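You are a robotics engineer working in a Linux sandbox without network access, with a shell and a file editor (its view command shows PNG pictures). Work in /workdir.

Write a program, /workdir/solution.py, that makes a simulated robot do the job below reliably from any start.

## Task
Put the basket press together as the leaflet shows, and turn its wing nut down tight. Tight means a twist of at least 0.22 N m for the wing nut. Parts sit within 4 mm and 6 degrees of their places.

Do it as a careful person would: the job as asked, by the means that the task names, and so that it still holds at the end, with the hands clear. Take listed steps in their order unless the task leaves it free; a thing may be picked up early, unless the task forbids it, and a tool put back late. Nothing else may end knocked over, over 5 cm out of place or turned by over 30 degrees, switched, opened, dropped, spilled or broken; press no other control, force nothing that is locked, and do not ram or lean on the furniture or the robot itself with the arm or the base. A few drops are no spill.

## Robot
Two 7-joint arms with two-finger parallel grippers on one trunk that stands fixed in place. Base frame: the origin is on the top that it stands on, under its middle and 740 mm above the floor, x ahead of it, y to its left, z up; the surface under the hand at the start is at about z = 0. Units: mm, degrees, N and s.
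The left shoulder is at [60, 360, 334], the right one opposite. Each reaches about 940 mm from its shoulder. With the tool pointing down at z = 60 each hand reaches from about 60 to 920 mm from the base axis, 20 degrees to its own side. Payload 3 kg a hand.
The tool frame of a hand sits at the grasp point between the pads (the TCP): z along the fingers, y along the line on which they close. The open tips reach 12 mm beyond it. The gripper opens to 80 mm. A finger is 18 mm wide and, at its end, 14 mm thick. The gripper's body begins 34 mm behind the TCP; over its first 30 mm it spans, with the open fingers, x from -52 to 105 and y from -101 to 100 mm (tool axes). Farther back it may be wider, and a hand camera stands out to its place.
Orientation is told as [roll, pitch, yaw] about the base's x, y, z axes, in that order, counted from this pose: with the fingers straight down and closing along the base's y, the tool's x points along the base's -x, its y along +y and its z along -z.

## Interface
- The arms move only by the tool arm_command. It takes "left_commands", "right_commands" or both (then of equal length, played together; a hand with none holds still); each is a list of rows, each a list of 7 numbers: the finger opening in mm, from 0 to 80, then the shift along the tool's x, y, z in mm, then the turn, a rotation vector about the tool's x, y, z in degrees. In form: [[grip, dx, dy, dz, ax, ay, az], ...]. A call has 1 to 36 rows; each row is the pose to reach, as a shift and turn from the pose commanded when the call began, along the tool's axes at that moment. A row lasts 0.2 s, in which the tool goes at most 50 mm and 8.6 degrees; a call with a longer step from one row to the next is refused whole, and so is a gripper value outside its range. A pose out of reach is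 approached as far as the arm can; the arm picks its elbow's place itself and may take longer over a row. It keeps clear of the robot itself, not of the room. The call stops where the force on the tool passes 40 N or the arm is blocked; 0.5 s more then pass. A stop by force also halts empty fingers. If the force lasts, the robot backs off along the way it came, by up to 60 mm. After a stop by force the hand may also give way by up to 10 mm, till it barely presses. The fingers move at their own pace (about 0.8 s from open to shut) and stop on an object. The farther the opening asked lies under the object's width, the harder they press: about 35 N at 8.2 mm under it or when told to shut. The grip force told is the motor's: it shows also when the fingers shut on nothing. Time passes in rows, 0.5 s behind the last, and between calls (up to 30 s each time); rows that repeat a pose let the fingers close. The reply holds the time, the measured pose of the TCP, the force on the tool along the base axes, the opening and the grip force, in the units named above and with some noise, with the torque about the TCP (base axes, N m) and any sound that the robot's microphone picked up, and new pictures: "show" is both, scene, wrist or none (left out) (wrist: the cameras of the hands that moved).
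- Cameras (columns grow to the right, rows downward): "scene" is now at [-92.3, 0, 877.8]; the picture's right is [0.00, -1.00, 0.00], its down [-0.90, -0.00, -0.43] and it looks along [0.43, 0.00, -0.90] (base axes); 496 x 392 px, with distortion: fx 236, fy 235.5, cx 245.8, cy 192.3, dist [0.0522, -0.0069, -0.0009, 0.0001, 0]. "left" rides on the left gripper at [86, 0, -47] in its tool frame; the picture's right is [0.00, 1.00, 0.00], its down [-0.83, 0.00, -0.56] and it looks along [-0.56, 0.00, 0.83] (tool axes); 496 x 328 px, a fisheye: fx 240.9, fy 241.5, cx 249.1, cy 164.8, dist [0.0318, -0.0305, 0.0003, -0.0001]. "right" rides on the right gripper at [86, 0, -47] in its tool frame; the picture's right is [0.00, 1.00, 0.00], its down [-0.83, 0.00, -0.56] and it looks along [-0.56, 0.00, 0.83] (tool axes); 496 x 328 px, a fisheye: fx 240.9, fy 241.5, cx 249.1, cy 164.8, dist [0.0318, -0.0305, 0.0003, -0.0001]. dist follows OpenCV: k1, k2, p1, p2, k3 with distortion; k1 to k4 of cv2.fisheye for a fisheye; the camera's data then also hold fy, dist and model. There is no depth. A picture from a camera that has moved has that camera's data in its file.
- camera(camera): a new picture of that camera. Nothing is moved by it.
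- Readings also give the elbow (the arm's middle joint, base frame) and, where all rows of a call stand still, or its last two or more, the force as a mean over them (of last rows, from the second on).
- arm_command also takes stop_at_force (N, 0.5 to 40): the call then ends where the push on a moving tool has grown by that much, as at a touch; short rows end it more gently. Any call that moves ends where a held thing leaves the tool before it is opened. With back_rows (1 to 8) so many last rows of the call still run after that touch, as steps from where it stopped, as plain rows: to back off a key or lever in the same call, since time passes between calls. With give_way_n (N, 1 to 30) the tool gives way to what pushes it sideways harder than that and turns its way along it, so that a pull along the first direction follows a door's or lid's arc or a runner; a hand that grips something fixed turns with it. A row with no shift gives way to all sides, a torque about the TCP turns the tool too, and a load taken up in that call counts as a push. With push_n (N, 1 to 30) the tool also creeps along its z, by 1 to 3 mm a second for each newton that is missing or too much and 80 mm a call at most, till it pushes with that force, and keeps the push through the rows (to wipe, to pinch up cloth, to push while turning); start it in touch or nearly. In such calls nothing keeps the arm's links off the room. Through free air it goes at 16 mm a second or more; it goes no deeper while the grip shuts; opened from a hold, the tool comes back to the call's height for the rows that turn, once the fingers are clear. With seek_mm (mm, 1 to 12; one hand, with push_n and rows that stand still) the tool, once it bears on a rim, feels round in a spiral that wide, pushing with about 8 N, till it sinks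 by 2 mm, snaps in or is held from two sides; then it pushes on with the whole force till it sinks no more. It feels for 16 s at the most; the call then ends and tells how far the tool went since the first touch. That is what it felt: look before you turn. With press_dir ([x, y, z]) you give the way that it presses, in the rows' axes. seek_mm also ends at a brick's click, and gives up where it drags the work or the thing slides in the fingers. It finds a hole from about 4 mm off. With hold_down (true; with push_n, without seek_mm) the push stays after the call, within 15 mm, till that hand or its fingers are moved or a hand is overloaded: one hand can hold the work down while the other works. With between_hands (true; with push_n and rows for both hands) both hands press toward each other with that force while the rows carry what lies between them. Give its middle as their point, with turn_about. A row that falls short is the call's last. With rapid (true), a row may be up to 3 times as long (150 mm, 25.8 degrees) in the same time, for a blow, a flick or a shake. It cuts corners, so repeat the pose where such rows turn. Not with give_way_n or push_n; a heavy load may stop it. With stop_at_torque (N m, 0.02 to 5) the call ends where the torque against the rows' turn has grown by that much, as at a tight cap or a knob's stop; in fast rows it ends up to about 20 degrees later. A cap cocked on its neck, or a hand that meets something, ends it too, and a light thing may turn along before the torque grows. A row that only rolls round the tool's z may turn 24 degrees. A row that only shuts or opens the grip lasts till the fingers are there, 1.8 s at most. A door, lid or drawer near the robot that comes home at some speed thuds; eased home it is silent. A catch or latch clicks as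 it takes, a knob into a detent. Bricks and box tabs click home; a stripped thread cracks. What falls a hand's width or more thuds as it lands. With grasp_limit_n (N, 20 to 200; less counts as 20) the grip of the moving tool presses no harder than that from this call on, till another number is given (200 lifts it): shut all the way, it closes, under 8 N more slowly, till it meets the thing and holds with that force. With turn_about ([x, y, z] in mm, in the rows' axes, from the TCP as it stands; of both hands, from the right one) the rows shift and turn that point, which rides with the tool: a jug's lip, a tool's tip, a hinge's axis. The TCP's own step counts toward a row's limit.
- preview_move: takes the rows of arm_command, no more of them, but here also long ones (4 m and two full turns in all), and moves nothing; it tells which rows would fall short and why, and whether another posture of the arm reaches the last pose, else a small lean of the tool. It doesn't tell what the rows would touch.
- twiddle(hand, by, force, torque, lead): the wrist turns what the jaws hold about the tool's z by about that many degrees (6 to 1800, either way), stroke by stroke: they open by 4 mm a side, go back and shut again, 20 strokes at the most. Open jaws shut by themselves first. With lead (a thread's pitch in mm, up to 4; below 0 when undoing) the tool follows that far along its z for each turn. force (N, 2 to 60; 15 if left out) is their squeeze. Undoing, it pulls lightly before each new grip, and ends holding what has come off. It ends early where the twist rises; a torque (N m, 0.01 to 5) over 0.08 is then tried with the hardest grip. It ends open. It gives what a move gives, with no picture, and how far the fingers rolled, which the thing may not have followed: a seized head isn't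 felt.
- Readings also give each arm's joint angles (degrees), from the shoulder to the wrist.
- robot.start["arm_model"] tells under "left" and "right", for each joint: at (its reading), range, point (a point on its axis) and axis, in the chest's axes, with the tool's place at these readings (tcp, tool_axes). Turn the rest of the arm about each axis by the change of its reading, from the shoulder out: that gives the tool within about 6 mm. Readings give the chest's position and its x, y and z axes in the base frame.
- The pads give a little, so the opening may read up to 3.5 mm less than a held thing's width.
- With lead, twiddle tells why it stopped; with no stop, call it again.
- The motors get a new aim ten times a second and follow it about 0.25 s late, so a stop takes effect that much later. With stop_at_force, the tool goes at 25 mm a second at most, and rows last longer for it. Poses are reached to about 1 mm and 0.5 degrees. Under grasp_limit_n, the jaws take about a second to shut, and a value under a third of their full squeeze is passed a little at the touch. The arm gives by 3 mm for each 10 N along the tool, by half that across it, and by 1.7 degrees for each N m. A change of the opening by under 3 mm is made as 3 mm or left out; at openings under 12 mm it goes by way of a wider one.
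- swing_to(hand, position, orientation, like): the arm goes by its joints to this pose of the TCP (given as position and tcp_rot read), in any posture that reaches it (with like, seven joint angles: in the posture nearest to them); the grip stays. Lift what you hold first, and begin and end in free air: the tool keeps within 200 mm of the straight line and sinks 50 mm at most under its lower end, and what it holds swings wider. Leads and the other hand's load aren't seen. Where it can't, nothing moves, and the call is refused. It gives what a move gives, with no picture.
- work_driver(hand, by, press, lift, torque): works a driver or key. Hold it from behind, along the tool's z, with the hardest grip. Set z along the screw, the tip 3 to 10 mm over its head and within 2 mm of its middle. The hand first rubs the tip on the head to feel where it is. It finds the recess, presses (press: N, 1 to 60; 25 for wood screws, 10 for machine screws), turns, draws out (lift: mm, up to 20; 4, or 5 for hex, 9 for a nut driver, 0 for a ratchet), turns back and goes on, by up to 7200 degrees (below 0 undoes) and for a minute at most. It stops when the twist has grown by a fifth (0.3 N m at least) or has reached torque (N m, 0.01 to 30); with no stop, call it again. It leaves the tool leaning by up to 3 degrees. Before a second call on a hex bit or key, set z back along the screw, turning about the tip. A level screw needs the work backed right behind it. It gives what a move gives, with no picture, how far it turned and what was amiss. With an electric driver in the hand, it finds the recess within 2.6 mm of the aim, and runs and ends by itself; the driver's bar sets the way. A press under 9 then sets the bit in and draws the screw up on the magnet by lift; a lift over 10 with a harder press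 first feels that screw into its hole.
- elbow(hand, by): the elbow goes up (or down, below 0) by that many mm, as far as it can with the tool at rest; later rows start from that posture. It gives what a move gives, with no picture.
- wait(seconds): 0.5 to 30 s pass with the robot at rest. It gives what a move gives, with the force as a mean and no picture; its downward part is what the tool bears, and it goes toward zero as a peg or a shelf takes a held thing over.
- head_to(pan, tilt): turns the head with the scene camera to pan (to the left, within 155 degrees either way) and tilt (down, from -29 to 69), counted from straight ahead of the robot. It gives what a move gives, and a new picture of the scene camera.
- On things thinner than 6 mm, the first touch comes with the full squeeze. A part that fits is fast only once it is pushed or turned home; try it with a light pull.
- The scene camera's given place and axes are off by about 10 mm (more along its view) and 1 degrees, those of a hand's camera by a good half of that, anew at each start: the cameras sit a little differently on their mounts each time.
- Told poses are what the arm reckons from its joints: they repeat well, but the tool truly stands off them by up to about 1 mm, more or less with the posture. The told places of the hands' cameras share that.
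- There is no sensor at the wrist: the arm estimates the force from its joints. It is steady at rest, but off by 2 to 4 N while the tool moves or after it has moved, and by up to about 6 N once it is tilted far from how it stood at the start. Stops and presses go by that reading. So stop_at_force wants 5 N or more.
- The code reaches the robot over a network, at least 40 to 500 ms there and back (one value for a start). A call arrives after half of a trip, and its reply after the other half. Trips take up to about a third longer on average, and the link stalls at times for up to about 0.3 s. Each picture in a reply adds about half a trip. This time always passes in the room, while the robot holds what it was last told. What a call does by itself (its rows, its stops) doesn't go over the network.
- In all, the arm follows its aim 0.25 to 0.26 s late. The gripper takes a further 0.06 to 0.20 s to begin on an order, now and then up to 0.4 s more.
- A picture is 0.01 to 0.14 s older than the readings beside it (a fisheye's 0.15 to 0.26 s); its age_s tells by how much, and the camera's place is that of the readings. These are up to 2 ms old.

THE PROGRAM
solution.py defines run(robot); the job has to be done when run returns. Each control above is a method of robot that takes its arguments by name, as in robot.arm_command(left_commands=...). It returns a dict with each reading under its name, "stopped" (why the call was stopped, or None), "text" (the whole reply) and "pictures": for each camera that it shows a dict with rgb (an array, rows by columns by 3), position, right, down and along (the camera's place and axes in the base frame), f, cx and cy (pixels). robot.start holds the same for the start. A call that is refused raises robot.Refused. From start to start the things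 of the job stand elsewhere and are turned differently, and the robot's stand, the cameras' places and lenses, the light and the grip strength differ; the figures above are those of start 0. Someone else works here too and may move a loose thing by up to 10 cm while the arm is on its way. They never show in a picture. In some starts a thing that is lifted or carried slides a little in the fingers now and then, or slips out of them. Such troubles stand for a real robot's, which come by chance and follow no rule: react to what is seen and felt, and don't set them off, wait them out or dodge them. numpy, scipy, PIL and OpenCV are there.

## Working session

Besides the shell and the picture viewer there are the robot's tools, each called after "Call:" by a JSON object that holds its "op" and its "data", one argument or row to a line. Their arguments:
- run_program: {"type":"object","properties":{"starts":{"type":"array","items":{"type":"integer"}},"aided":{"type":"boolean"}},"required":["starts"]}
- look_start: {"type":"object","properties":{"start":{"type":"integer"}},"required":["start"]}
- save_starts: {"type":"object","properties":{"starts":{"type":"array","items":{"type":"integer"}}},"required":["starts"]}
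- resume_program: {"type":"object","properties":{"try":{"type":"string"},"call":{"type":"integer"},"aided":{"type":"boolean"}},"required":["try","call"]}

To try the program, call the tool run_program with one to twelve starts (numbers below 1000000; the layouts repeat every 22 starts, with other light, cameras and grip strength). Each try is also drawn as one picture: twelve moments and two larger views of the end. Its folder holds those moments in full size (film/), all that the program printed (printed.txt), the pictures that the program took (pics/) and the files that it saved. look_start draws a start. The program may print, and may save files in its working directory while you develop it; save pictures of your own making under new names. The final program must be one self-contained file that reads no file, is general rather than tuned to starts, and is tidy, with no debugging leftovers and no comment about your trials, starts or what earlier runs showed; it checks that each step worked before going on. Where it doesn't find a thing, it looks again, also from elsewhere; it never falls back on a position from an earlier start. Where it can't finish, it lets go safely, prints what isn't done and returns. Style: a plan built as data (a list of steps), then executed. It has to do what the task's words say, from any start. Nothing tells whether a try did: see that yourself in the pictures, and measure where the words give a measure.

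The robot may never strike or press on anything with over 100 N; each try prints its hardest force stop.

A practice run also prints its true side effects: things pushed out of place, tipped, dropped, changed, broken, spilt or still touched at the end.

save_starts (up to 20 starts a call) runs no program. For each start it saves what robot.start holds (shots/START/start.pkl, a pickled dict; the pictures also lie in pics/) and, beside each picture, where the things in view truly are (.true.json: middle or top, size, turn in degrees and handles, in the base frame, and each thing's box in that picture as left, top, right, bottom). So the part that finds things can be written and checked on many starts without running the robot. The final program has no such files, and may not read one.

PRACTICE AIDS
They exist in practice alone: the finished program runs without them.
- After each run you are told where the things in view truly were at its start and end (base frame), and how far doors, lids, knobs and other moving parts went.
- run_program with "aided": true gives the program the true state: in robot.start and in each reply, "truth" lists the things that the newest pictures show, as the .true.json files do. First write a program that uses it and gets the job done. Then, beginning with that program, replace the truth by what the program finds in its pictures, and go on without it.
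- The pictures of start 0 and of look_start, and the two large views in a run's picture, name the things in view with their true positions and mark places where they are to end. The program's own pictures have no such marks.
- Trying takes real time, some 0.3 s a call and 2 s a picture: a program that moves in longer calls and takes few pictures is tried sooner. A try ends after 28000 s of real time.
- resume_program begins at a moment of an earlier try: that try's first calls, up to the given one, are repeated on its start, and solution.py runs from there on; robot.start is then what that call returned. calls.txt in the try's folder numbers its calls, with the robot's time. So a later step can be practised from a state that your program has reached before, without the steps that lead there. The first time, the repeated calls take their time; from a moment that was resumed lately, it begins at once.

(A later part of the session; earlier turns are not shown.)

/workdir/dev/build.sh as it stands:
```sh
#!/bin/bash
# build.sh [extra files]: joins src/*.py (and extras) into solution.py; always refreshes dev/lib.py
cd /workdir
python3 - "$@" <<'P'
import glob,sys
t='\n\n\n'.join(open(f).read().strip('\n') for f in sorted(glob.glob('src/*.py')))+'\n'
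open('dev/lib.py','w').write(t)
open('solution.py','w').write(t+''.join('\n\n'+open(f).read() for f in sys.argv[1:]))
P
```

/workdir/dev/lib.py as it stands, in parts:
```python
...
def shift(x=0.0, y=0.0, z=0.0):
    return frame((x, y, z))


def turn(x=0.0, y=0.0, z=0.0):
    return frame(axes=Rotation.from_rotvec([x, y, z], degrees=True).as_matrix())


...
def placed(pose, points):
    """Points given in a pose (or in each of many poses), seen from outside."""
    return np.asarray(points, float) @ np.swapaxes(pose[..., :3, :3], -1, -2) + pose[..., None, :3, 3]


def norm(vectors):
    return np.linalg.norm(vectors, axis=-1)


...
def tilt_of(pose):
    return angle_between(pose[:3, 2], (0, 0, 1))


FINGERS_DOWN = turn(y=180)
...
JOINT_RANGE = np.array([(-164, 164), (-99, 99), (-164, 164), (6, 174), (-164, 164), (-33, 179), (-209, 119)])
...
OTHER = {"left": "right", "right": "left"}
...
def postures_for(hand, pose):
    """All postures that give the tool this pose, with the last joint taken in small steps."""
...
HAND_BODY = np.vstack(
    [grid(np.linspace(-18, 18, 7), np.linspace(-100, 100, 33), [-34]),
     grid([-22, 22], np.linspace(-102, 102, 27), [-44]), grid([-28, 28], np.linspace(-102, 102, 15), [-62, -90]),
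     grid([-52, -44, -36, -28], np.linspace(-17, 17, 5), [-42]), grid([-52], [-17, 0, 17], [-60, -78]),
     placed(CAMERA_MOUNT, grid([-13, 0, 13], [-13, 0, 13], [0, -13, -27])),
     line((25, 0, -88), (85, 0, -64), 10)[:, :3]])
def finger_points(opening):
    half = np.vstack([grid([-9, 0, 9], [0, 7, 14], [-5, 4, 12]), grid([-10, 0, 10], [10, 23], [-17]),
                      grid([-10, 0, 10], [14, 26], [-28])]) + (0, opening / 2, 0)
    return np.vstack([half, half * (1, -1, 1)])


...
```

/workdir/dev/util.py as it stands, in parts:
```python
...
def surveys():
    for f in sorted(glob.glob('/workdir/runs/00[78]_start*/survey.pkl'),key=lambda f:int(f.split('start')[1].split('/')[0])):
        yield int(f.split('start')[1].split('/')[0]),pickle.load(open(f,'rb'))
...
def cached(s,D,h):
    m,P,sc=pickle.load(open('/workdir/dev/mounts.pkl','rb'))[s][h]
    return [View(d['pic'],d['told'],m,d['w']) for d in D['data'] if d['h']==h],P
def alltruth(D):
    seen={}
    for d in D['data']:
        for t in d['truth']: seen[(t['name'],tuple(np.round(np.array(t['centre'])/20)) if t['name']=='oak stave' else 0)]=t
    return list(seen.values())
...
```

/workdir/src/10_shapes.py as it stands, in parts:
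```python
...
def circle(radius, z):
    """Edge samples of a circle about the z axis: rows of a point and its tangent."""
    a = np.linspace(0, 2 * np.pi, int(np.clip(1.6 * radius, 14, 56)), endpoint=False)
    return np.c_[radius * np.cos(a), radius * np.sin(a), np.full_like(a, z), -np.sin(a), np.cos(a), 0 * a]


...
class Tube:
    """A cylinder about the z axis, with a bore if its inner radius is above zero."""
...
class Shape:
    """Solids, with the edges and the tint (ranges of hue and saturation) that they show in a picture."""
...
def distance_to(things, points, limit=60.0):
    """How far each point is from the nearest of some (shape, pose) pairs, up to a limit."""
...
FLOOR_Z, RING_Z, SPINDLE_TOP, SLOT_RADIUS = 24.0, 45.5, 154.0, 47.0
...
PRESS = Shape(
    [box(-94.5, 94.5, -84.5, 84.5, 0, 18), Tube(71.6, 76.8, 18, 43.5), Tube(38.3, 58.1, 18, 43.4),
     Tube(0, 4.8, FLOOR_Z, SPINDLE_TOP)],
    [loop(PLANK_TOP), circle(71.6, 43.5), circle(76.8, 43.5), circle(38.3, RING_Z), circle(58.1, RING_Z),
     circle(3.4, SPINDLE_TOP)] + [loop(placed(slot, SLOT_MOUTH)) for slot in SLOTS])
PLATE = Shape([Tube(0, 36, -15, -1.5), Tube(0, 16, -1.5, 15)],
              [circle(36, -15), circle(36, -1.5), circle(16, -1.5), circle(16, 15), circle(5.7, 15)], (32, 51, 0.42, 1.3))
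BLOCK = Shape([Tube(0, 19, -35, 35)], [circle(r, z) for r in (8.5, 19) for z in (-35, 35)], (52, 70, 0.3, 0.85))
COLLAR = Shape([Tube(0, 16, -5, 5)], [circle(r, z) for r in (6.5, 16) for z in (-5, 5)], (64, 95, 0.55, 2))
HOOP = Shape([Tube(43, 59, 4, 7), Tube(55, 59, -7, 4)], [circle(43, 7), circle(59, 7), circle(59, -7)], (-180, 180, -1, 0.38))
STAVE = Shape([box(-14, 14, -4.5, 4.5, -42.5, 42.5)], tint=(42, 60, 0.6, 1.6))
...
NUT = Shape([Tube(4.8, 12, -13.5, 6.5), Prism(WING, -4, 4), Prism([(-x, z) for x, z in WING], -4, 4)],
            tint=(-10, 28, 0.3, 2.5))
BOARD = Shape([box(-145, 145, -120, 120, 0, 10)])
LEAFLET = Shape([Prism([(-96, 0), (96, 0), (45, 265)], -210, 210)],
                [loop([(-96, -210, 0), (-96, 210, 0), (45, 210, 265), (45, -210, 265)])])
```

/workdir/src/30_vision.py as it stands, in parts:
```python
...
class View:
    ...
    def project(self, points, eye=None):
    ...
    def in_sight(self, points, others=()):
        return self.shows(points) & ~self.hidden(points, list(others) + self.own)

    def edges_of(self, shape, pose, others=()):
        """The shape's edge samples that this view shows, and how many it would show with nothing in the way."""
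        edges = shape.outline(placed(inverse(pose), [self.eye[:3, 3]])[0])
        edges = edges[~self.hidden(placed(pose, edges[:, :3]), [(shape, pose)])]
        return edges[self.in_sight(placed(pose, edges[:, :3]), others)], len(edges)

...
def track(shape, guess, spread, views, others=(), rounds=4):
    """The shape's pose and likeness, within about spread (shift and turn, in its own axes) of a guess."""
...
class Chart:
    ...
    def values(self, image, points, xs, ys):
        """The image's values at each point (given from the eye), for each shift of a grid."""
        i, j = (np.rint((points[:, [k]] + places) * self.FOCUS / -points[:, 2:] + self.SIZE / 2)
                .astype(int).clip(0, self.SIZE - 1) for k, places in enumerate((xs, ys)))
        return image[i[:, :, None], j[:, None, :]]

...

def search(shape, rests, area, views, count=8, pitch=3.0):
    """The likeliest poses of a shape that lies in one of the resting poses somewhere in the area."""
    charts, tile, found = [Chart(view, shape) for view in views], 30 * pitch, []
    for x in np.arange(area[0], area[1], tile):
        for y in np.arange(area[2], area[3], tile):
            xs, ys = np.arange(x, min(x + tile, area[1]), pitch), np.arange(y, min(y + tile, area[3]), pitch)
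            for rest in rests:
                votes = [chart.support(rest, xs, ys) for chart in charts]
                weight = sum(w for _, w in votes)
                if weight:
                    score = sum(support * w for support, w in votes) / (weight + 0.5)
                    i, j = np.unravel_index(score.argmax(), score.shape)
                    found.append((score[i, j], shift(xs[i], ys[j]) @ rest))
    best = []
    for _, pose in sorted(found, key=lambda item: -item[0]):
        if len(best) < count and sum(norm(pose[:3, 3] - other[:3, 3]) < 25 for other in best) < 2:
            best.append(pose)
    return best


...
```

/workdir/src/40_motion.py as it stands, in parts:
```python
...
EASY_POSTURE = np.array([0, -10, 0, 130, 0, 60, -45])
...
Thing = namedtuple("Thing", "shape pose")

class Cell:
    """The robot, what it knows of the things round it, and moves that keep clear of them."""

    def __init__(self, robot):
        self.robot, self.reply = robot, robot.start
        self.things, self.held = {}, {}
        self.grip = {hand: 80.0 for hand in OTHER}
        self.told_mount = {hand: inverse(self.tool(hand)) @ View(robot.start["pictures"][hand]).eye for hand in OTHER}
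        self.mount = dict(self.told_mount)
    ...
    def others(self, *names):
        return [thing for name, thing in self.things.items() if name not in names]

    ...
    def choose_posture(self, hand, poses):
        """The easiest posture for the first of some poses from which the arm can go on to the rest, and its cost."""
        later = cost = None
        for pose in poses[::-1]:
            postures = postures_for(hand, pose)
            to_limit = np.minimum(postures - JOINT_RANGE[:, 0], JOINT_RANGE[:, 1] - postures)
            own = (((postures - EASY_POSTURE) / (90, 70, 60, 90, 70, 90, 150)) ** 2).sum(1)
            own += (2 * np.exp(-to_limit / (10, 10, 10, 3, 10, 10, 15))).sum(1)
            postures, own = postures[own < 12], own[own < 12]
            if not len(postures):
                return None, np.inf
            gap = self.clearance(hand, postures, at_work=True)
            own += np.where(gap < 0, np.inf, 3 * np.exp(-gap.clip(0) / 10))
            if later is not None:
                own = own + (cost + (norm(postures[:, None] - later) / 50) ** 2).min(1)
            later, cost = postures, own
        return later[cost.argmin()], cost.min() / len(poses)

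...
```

View /tmp/m1.png

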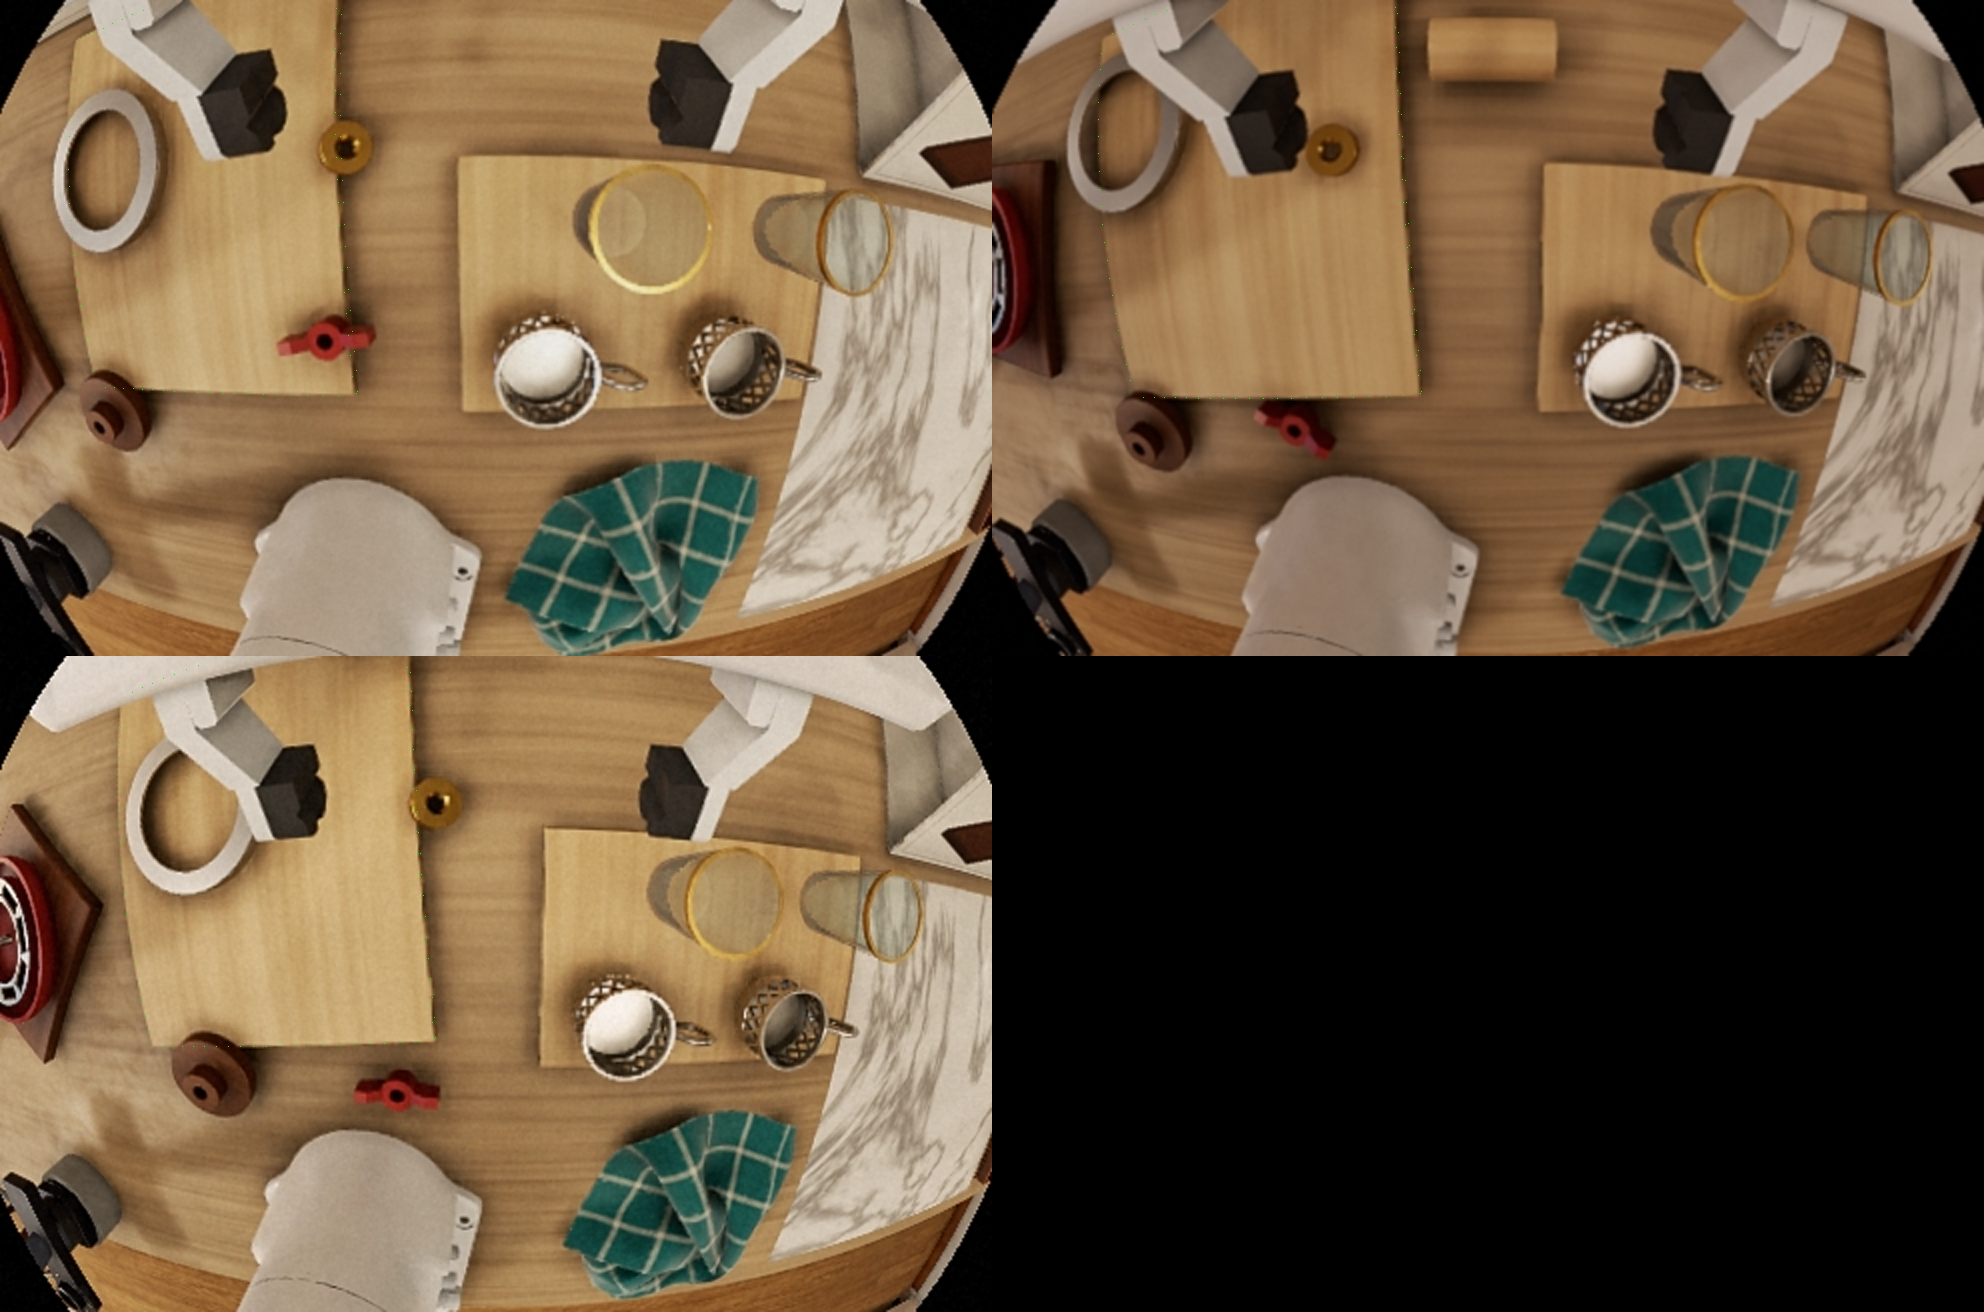

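```bash
cd /workdir && python3 - <<'E'
p='src/10_shapes.py';t=open(p).read()
t=t.replace("(52, 70, 0.3, 0.85))","(44, 72, 0.28, 0.95))")
t=t.rstrip('\n')+'''
GLASS = Shape([Tube(25.5, 28, 88, 92), Tube(0, 23, 10, 60)], [circle(25.5, 92), circle(28, 92)])
HOLDER = Shape([Tube(26.5, 29.5, 10, 48)], [circle(26.5, 48), circle(29.5, 48)])
'''
open(p,'w').write(t)
p='src/30_vision.py';t=open(p).read()
t=t.replace('''        return edges[self.in_sight(placed''','''        edges = edges[np.unique(self.project(placed(pose, edges[:, :3])) // 2, axis=0, return_index=True)[1]]
        return edges[self.in_sight(placed''')
t=t.replace('def search(shape, rests, area, views, count=8, pitch=3.0):','def search(shape, rests, area, views, count=8, pitch=3.0, others=()):')
t=t.replace('''        if len(best) < count and sum(norm(pose[:3, 3] - other[:3, 3]) < 25 for other in best) < 2:
            best.append(pose)
''','''        if sum(norm(pose[:3, 3] - other[:3, 3]) < 25 for other in best) < 2 and not overlaps(shape, pose, others):
            best.append(pose)
        if len(best) == count:
            break
''')
t=t.replace('''def search(''','''def overlaps(shape, pose, others):
    return (distance_to(others, placed(pose, shape.core), 5.0) < 1).mean() > 0.1


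def search(''')
open(p,'w').write(t)
E
cat > src/35_parts.py <<'E'
# ---------------------------------------------------------------- the parts, and how they can be held

# twins: the turns after which a part looks the same. rests: the ways in which it lies about.
# play: how far its pose may differ from a rest. entry: how far it slides from its guide's mouth to its seat.
Part = namedtuple("Part", "shape twins rests play entry grips")
# pose: the tool's, seen from the part. final: whether the part may be fitted with this grip, or only be moved.
Grip = namedtuple("Grip", "pose width cost final")


def spun(step, pose=np.eye(4), whole=360):
    return [turn(z=angle) @ pose for angle in range(0, whole, step)]


def flipped(twins):
    return twins + [turn(y=180) @ twin for twin in twins]


def grips(at, width, leans, cost=0.0, final=True):
    """Grips that close along the y axis of a pose. The tool leans about that axis, its camera upward if above 0."""
    return [Grip(at @ turn(y=lean) @ FINGERS_DOWN, width, cost, final) for lean in leans]


ACROSS = turn(z=90)
PARTS = {
    "plate": Part(PLATE, spun(15), [shift(z=22)], (3, 3, 4, 7, 7, 0.1), SPINDLE_TOP - FLOOR_Z,
                  grips(shift(z=15.5), 32, [45]) + grips(shift(z=13), 32, [0], 1)),
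    "block": Part(BLOCK, flipped(spun(15)), [shift(z=43)] + spun(15, shift(z=20) @ turn(y=90), 180),
                  (3, 3, 3, 5, 5, 0.1), SPINDLE_TOP - FLOOR_Z - 30,
                  grips(shift(z=32), 38, [0]) + grips(shift(z=15), 38, [45, -45, 75, 90], 0.5)),
    "stave": Part(STAVE, flipped(spun(180)), spun(15, shift(z=52.5), 180), (3, 3, 2, 2, 2, 6), RING_Z - FLOOR_Z,
                  grips(shift(z=42.5), 9, [0]) + grips(shift(z=42.5), 9, [25, -25, 45], 1)),
    "hoop": Part(HOOP, spun(15), [shift(z=15)], (3, 3, 4, 4, 4, 0.1), 11,
                 grips(shift(y=51, z=10), 16, [0]) + grips(shift(y=-51, z=10), 16, [0])),
    "collar": Part(COLLAR, flipped(spun(15)), [shift(z=12)], (2, 2, 4, 15, 15, 0.1), SPINDLE_TOP - FLOOR_Z - 100,
                   grips(shift(z=9), 32, [0]) + grips(shift(z=12), 32, [25, 45], 2)),
    "nut": Part(NUT, spun(180), spun(30, shift(z=19), 180) + spun(30, shift(z=14) @ turn(x=90)),
                (3, 3, 4, 12, 12, 12), SPINDLE_TOP - FLOOR_Z - 110, grips(shift(z=8) @ ACROSS, 58, [0])),
}
E
cat > src/45_planning.py <<'E'
# ---------------------------------------------------------------- planning a carry

STAND_OFF, HOVER = 55.0, 10.0
# taken: the twin in which the part is gripped. target: the part's pose at the end.
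Carry = namedtuple("Carry", "cost hand grip taken target")


def hand_gaps(things, tools, opening):
    """By how much the fingers, and the rest of the hand, are clear of the things and the table at each pose."""
    clouds = placed(tools, finger_points(opening)), placed(tools, HAND_BODY)
    return [np.minimum(distance_to(things, points, 15.0), points[..., 2]).min(-1) for points in clouds]


def wide_of(grip):
    return min(80.0, grip.width + 16)


def loose_of(grip):
    return max(14.0, grip.width + 6)


def lifted(tool):
    return shift(z=22) @ tool @ shift(z=-18)


def least_rise(things, tool, grip, entry):
    """How far above a pose the hand has to stop for want of room, when it comes straight down."""
    rises = np.r_[np.arange(0, 20), np.arange(20, entry + HOVER, 4)]
    fingers_gap, body_gap = hand_gaps(things, np.array([shift(z=rise) @ tool for rise in rises]), loose_of(grip))
    blocked = np.flatnonzero((fingers_gap < 0.5) | (body_gap < 3))
    return np.r_[rises, np.inf][blocked.max(initial=-1) + 1]


def ways_to_take(things, part, pose, grip):
    """Each twin in which the hand has room for this grip: its cost, the tool's poses, and the twin."""
    tools = pose @ np.array(part.twins) @ grip.pose
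    from_above = tools[:, 2, 2] < -0.3
    tools, twins = tools[from_above], np.array(part.twins)[from_above]
    sweep = tools[:, None] @ np.array([shift(z=-back) for back in (0, 12, 30, STAND_OFF)])
    fingers_gap, body_gap = (gap.min(1) for gap in hand_gaps(things, sweep, wide_of(grip)))
    return [(3 * math.exp(-body_gap[k] / 6), [tool @ shift(z=-STAND_OFF), tool, lifted(tool)], twins[k])
            for k, tool in enumerate(tools) if fingers_gap[k] > 0.3 and body_gap[k] > 3]


def ways_to_put(things, targets, grip, entry):
    """Each target to which the hand has room to bring a part: its cost, the tool's poses, and the target."""
    ways = []
    for target in targets:
        tool = target @ grip.pose
        rise = least_rise(things, tool, grip, entry) if tool[2, 2] < 0.1 else np.inf
        if rise <= max(entry - 4, 1):
            ways.append((rise / 10, [shift(z=entry + HOVER) @ tool, shift(z=rise) @ tool], target))
    return ways


def easiest(cell, hand, ways, limit):
    """The cost and the outcome of the way that suits this arm best, if it costs less than the limit."""
    best = (limit, None)
    at_least = [cost + np.mean([strain(postures_for(hand, pose)).min(initial=np.inf) for pose in poses])
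                for cost, poses, _ in ways]
    for k in np.argsort(at_least):
        cost, poses, outcome = ways[k]
        if at_least[k] < best[0]:
            best = min(best, (cost + cell.choose_posture(hand, poses)[1], outcome), key=lambda way: way[0])
    return best


def plan_carry(cell, name, part, usable, targets, entry):
    """The easiest way to bring a part to one of the targets with one of the usable grips, or None."""
    pose, best = cell.things[name].pose, Carry(30.0, None, None, None, None)
    for grip in usable:
        takes = ways_to_take(cell.others(), part, pose, grip)
        puts = ways_to_put(cell.others(name), targets, grip, entry) if takes else []
        for hand in sorted(OTHER, reverse=bool(pose[1, 3] < 0)) if puts else ():
            take_cost, taken = easiest(cell, hand, takes, best.cost - grip.cost)
            if taken is not None:
                put_cost, target = easiest(cell, hand, puts, best.cost - grip.cost - take_cost)
                if target is not None:
                    best = Carry(grip.cost + take_cost + put_cost, hand, grip, taken, target)
    return best if best.hand else None
E
python3 - <<'E'
p='/workdir/src/40_motion.py';t=open(p).read()
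t=t.replace('''            to_limit = np.minimum(postures - JOINT_RANGE[:, 0], JOINT_RANGE[:, 1] - postures)
            own = (((postures - EASY_POSTURE) / (90, 70, 60, 90, 70, 90, 150)) ** 2).sum(1)
            own += (2 * np.exp(-to_limit / (10, 10, 10, 3, 10, 10, 15))).sum(1)
''','''            own = strain(postures)
''')
t=t.replace('''class Cell:''','''def strain(postures):
    """How awkward each posture is."""
    to_limit = np.minimum(postures - JOINT_RANGE[:, 0], JOINT_RANGE[:, 1] - postures)
    return (((postures - EASY_POSTURE) / (90, 70, 60, 90, 70, 90, 150)) ** 2
            + 2 * np.exp(-to_limit / (10, 10, 10, 3, 10, 10, 15))).sum(1)


class Cell:''')
open(p,'w').write(t)
E
dev/build.sh dev/x_survey.py
cat > dev/t_find.py <<'E'
import sys; sys.path.insert(0,'/workdir/dev')
from util import *
AREA=(90,600,-600,-90)
TN={'plate':'pressing plate','collar':'brass collar','nut':'wing nut','hoop':'steel hoop','block':'pressing block','stave':'oak stave'}
W={}
for s,D in surveys():
    V,P=cached(s,D,'right');T=alltruth(D);V=V[4:]
    l=[t for t in T if t['name']=='press leaflet'][0]
    things={'press':Thing(PRESS,P),'leaflet':Thing(LEAFLET,shift(*l['centre'][:2])@turn(z=l['yaw']+90))}
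    B=max([track(BOARD,p,[4,4,.5,.1,.1,2],V) for p in search(BOARD,[turn(z=a) for a in range(-12,13,3)],(200,450,-500,-200),V,3,4.)],key=lambda r:r[1])
    for n,sh in (('glass',GLASS),('holder',HOLDER)):
        R=sorted([track(sh,p,[2,2,2,.1,.1,.1],V) for p in search(sh,[np.eye(4)],(90,600,-750,-90),V,5,others=things.values())],key=lambda r:-r[1])
        print(s,n,[(p[:3,3].round().tolist(),round(c,2)) for p,c in R])
        things[n]=Thing(sh,R[0][0])
    for n in TN:
        pt=PARTS[n];sh=pt.shape
        if n=='stave':
            V,_=cached(s,D,'left');V=V[4:];t0=time.time()
            c=search(sh,pt.rests,(150,600,40,550),V,24,others=things.values());t1=time.time()
            R=sorted([track(sh,p,pt.play,V,things.values()) for p in c],key=lambda r:-r[1]);k=0;o=[]
            for p,sc in R:
                if not overlaps(sh,p,things.values()):
                    e=min(norm(p[:3,3]-t['centre']) for t in T if t['name']=='oak stave');o.append((round(sc,2),round(e)))
                    if k<8: things[f'stave {k}']=Thing(sh,p);k+=1
            print(s,'staves',o,'%.1f %.1f'%(t1-t0,time.time()-t1));continue
        t0=time.time();t=[t for t in T if t['name']==TN[n]][0]
        c=search(sh,pt.rests,AREA,V,6,others=things.values());t1=time.time()
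        R=sorted([track(sh,p,pt.play,V,things.values()) for p in c],key=lambda r:-r[1])
        good=[r for r in R if norm(r[0][:3,3]-t['centre'])<15];bad=[r for r in R if norm(r[0][:3,3]-t['centre'])>=15]
        if good: things[n]=Thing(sh,good[0][0])
        if n in('nut','block'):print(s,n,'tilt',t['tilt'],'|',(good[0][0][:3,3]-t['centre'],round(tilt_of(good[0][0])),round(good[0][1],2)) if good else None,'bad',(bad[0][0][:3,3].round(),round(bad[0][1],2)) if bad else None,'%.1f %.1f'%(t1-t0,time.time()-t1),flush=True)
    things['board']=Thing(BOARD,B[0])
    W[s]={k:v.pose for k,v in things.items()}
pickle.dump(W,open('/workdir/dev/worlds.pkl','wb'))
E
time python3 dev/t_find.py
```

```text
0 glass [([265.0, -702.0, 0.0], 0.68), ([264.0, -584.0, -3.0], 0.67), ([266.0, -700.0, 2.0], 0.66), ([341.0, -236.0, 1.0], 0.25), ([148.0, -556.0, 4.0], 0.2)]
0 holder [([178.0, -546.0, -2.0], 0.7), ([179.0, -545.0, -1.0], 0.7), ([349.0, -245.0, -3.0], 0.46), ([242.0, -746.0, 3.0], 0.4), ([352.0, -268.0, -1.0], 0.39)]
0 nut tilt 0 | (array([ 1.43, -0.48, -2.89]), 1, 0.62) bad (array([ 179., -413.,   12.]), 0.13) 4.3 0.8
0 block tilt 0 | (array([ 2.  ,  0.17, -0.54]), 0, 0.58) bad (array([ 272., -513.,   14.]), 0.48) 3.0 1.0
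0 staves [(0.73, 3), (0.68, 1), (0.67, 2), (0.65, 3), (0.6, 2), (0.6, 2), (0.49, 3), (0.15, 16), (0.12, 218), (0.12, 181), (0.1, 196), (0.08, 185), (0.04, 247), (0.04, 181), (0.04, 211), (0.02, 204), (0.0, 187), (0.0, 180)] 1.8 2.8
1 glass [([315.0, -682.0, -2.0], 0.68), ([169.0, -128.0, -2.0], 0.27), ([515.0, -261.0, -2.0], 0.26), ([253.0, -317.0, -2.0], 0.23), ([388.0, -274.0, -2.0], 0.22)]
1 holder [([228.0, -647.0, -3.0], 0.65), ([252.0, -349.0, -6.0], 0.46), ([398.0, -285.0, -9.0], 0.38), ([400.0, -310.0, 1.0], 0.26), ([143.0, -654.0, 0.0], 0.2)]
1 nut tilt 0 | (array([1.67, 0.9 , 0.26]), 5, 0.45) bad (array([ 183., -467.,   11.]), 0.21) 4.3 0.8
1 block tilt 90 | (array([ 1.36,  1.19, -0.69]), 90, 0.56) bad (array([ 395., -274.,   14.]), 0.5) 3.0 1.0
1 staves [(0.66, 0), (0.62, 2), (0.6, 1), (0.6, 0), (0.58, 2), (0.57, 0), (0.55, 28), (0.55, 1), (0.17, 226), (0.14, 224), (0.13, 270), (0.12, 255), (0.11, 222), (0.1, 287), (0.09, 253), (0.08, 290), (0.01, 222)] 1.7 2.7
2 glass [([311.0, -654.0, -2.0], 0.72), ([311.0, -534.0, -2.0], 0.72), ([348.0, -200.0, -0.0], 0.31), ([179.0, -524.0, 3.0], 0.23), ([356.0, -260.0, -2.0], 0.16)]
2 holder [([227.0, -494.0, 1.0], 0.73), ([227.0, -614.0, -0.0], 0.72), ([363.0, -197.0, -1.0], 0.44), ([363.0, -197.0, -1.0], 0.43), ([192.0, -173.0, -1.0], 0.39)]
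2 nut tilt 0 | (array([-1.34,  1.18, -1.78]), 0, 0.66) bad (array([ 238., -347.,   19.]), 0.26) 4.2 1.1
2 block tilt 90 | (array([-2.13,  0.74,  2.06]), 90, 0.66) bad (array([ 312., -464.,   12.]), 0.42) 3.1 1.0
2 staves [(0.79, 2), (0.71, 2), (0.68, 3), (0.64, 3), (0.64, 2), (0.51, 1), (0.37, 25), (0.28, 18), (0.28, 19), (0.23, 28), (0.2, 17), (0.19, 164), (0.16, 164), (0.11, 22), (0.02, 89)] 1.7 3.1
3 glass [([315.0, -679.0, -2.0], 0.67), ([261.0, -411.0, -1.0], 0.32), ([255.0, -353.0, -2.0], 0.28), ([266.0, -412.0, -3.0], 0.28), ([394.0, -302.0, 4.0], 0.19)]
3 holder [([228.0, -644.0, -3.0], 0.64), ([252.0, -393.0, -8.0], 0.52), ([250.0, -393.0, -8.0], 0.52), ([394.0, -322.0, -5.0], 0.43), ([142.0, -648.0, 0.0], 0.27)]
3 nut tilt 0 | (array([ 2.2 ,  3.83, -1.99]), 75, 0.39) bad (array([ 181., -506.,   12.]), 0.23) 4.5 0.7
3 block tilt 0 | (array([ 1.02,  1.7 , -4.79]), 1, 0.6) bad (array([ 318., -609.,   15.]), 0.47) 2.9 0.9
3 staves [(0.69, 2), (0.67, 2), (0.6, 1), (0.58, 3), (0.58, 1), (0.53, 1), (0.53, 3), (0.52, 2), (0.15, 269), (0.14, 257), (0.12, 223), (0.09, 213), (0.08, 204), (0.08, 218), (0.08, 246), (0.02, 217)] 1.6 2.6
7 glass [([310.0, -681.0, -1.0], 0.71), ([402.0, -347.0, -0.0], 0.26), ([262.0, -344.0, -0.0], 0.24), ([407.0, -410.0, 3.0], 0.22), ([267.0, -530.0, 2.0], 0.2)]
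7 holder [([224.0, -647.0, -2.0], 0.75), ([254.0, -309.0, -4.0], 0.41), ([408.0, -378.0, -4.0], 0.4), ([404.0, -392.0, -7.0], 0.39), ([139.0, -654.0, 1.0], 0.24)]
7 nut tilt 27 | (array([-1.96,  0.5 , -2.41]), 26, 0.61) bad (array([  85., -603.,   25.]), 0.0) 4.4 0.7
7 block tilt 90 | None bad (array([ 314., -611.,   19.]), 0.43) 3.0 1.0
7 staves [(0.71, 1), (0.71, 2), (0.67, 1), (0.66, 2), (0.63, 2), (0.61, 2), (0.61, 2), (0.58, 1), (0.21, 246), (0.2, 209), (0.16, 249), (0.16, 225), (0.16, 250), (0.15, 223), (0.14, 220), (0.12, 253), (0.11, 236)] 1.8 2.8
9 glass [([312.0, -705.0, 0.0], 0.73), ([313.0, -585.0, -1.0], 0.73), ([205.0, -261.0, -2.0], 0.31), ([173.0, -553.0, -1.0], 0.22), ([503.0, -176.0, 1.0], 0.15)]
9 holder [([228.0, -546.0, 1.0], 0.73), ([228.0, -666.0, 1.0], 0.71), ([179.0, -211.0, -4.0], 0.42), ([390.0, -209.0, -4.0], 0.39), ([393.0, -235.0, -2.0], 0.39)]
9 nut tilt 0 | (array([ 0.82, -1.3 , -1.4 ]), 1, 0.65) bad (array([273., -82.,  17.]), 0.29) 4.4 0.9
9 block tilt 90 | (array([ 1.1 , -1.06, -0.51]), 91, 0.66) bad (array([ 316., -514.,   17.]), 0.47) 3.0 1.0
9 staves [(0.72, 1), (0.7, 2), (0.69, 2), (0.67, 2), (0.63, 1), (0.62, 2), (0.53, 1), (0.49, 1), (0.14, 185), (0.07, 182), (0.06, 184), (0.05, 234), (0.02, 192), (0.02, 204), (0.01, 234), (-0.01, 183), (-0.07, 208)] 1.7 2.7
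14 glass [([312.0, -585.0, 0.0], 0.75), ([312.0, -704.0, -0.0], 0.72), ([514.0, -161.0, 1.0], 0.28), ([351.0, -237.0, 2.0], 0.27), ([373.0, -236.0, 2.0], 0.21)]
14 holder [([227.0, -668.0, 0.0], 0.72), ([227.0, -547.0, 1.0], 0.71), ([369.0, -238.0, -5.0], 0.45), ([367.0, -239.0, -4.0], 0.44), ([143.0, -570.0, -1.0], 0.26)]
14 nut tilt 90 | (array([ 0.35, -1.56, -1.69]), 88, 0.66) bad (array([ 172., -342.,   17.]), 0.19) 4.4 0.8
14 block tilt 90 | None bad (array([ 315., -514.,   19.]), 0.48) 3.1 1.1
14 staves [(0.7, 2), (0.67, 1), (0.67, 2), (0.64, 1), (0.64, 2), (0.62, 2), (0.51, 1), (0.21, 5), (0.04, 183), (0.03, 178), (0.02, 198), (-0.01, 175), (-0.01, 178), (-0.01, 197)] 1.9 2.9
15 glass [([312.0, -704.0, -0.0], 0.73), ([312.0, -584.0, -1.0], 0.69), ([218.0, -218.0, -2.0], 0.31), ([372.0, -323.0, 1.0], 0.2), ([172.0, -553.0, -2.0], 0.2)]
15 holder [([226.0, -546.0, -1.0], 0.67), ([227.0, -667.0, -3.0], 0.66), ([202.0, -226.0, -3.0], 0.5), ([355.0, -273.0, -4.0], 0.49), ([356.0, -273.0, -4.0], 0.49)]
15 nut tilt 0 | (array([-1.44, -0.7 , -2.51]), 3, 0.66) bad (array([ 214., -340.,   18.]), 0.28) 4.8 1.1
15 block tilt 0 | (array([-0.43,  0.54, -1.18]), 1, 0.61) bad (array([ 316., -513.,   16.]), 0.47) 3.0 1.1
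15 staves [(0.64, 2), (0.64, 3), (0.64, 1), (0.59, 2), (0.59, 1), (0.58, 2), (0.31, 203), (0.3, 29), (0.21, 178), (0.2, 13), (0.2, 14), (0.15, 99), (0.09, 189), (0.07, 190), (0.06, 180), (0.03, 180)] 2.0 2.9
16 glass [([310.0, -585.0, -2.0], 0.75), ([310.0, -704.0, -1.0], 0.74), ([510.0, -162.0, 4.0], 0.32), ([248.0, -332.0, -2.0], 0.29), ([367.0, -306.0, 3.0], 0.18)]
16 holder [([226.0, -545.0, 1.0], 0.77), ([225.0, -667.0, -0.0], 0.71), ([355.0, -260.0, -8.0], 0.49), ([296.0, -749.0, 1.0], 0.4), ([359.0, -271.0, 3.0], 0.36)]
16 nut tilt 90 | (array([-1.96, -0.5 , -1.43]), 89, 0.7) bad (array([ 161., -413.,   15.]), 0.29) 5.1 0.9
16 block tilt 0 | (array([-1.85,  0.54, -2.2 ]), 1, 0.6) bad (array([ 347., -251.,   19.]), 0.47) 3.2 1.1
16 staves [(0.74, 2), (0.71, 4), (0.65, 2), (0.6, 2), (0.59, 1), (0.55, 1), (0.37, 2), (0.35, 3), (0.14, 193), (0.08, 187), (0.07, 192), (0.07, 185), (0.06, 192), (0.04, 196), (0.01, 235), (-0.0, 234)] 1.8 2.7
17 glass [([311.0, -583.0, -4.0], 0.72), ([311.0, -700.0, -3.0], 0.71), ([311.0, -582.0, -3.0], 0.71), ([216.0, -302.0, 3.0], 0.33), ([206.0, -243.0, -3.0], 0.3)]
17 holder [([226.0, -543.0, -1.0], 0.74), ([226.0, -664.0, -2.0], 0.69), ([226.0, -663.0, -2.0], 0.68), ([371.0, -266.0, -5.0], 0.49), ([301.0, -741.0, 2.0], 0.37)]
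17 nut tilt 0 | (array([-0.95,  2.25, -2.45]), 1, 0.7) bad (array([ 166., -413.,   13.]), 0.21) 4.6 0.8
17 block tilt 0 | (array([-1.05,  1.95, -0.38]), 1, 0.72) bad (array([ 313., -512.,   13.]), 0.46) 3.5 1.2
17 staves [(0.63, 2), (0.62, 2), (0.6, 2), (0.54, 2), (0.53, 3), (0.46, 4), (0.39, 11), (0.21, 200), (0.1, 206), (0.08, 237), (0.08, 237), (0.07, 211), (0.06, 216), (0.03, 207), (-0.0, 204)] 2.3 3.1
18 glass [([261.0, -634.0, -1.0], 0.76), ([261.0, -751.0, 0.0], 0.76), ([263.0, -748.0, 2.0], 0.74), ([174.0, -228.0, -1.0], 0.33), ([306.0, -262.0, -0.0], 0.21)]
18 holder [([177.0, -595.0, 2.0], 0.77), ([176.0, -595.0, 1.0], 0.76), ([176.0, -716.0, -1.0], 0.7), ([306.0, -279.0, -8.0], 0.46), ([143.0, -242.0, -4.0], 0.41)]
18 nut tilt 0 | (array([-2.54, -0.37, -1.85]), 0, 0.73) bad (array([ 188., -331.,   22.]), 0.18) 5.2 1.0
18 block tilt 0 | (array([-1.51,  0.17, -1.47]), 0, 0.53) bad (array([ 264., -562.,   16.]), 0.5) 3.6 1.3
18 staves [(0.68, 1), (0.67, 1), (0.66, 2), (0.65, 1), (0.64, 0), (0.52, 2), (0.39, 2), (0.39, 3), (0.3, 209), (0.22, 192), (0.15, 232), (0.15, 198), (0.15, 193), (0.13, 224), (0.13, 250), (0.11, 224), (0.07, 203)] 2.1 3.0
real	4m34.658s
user	6m22.480s
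sys	0m7.478s
```

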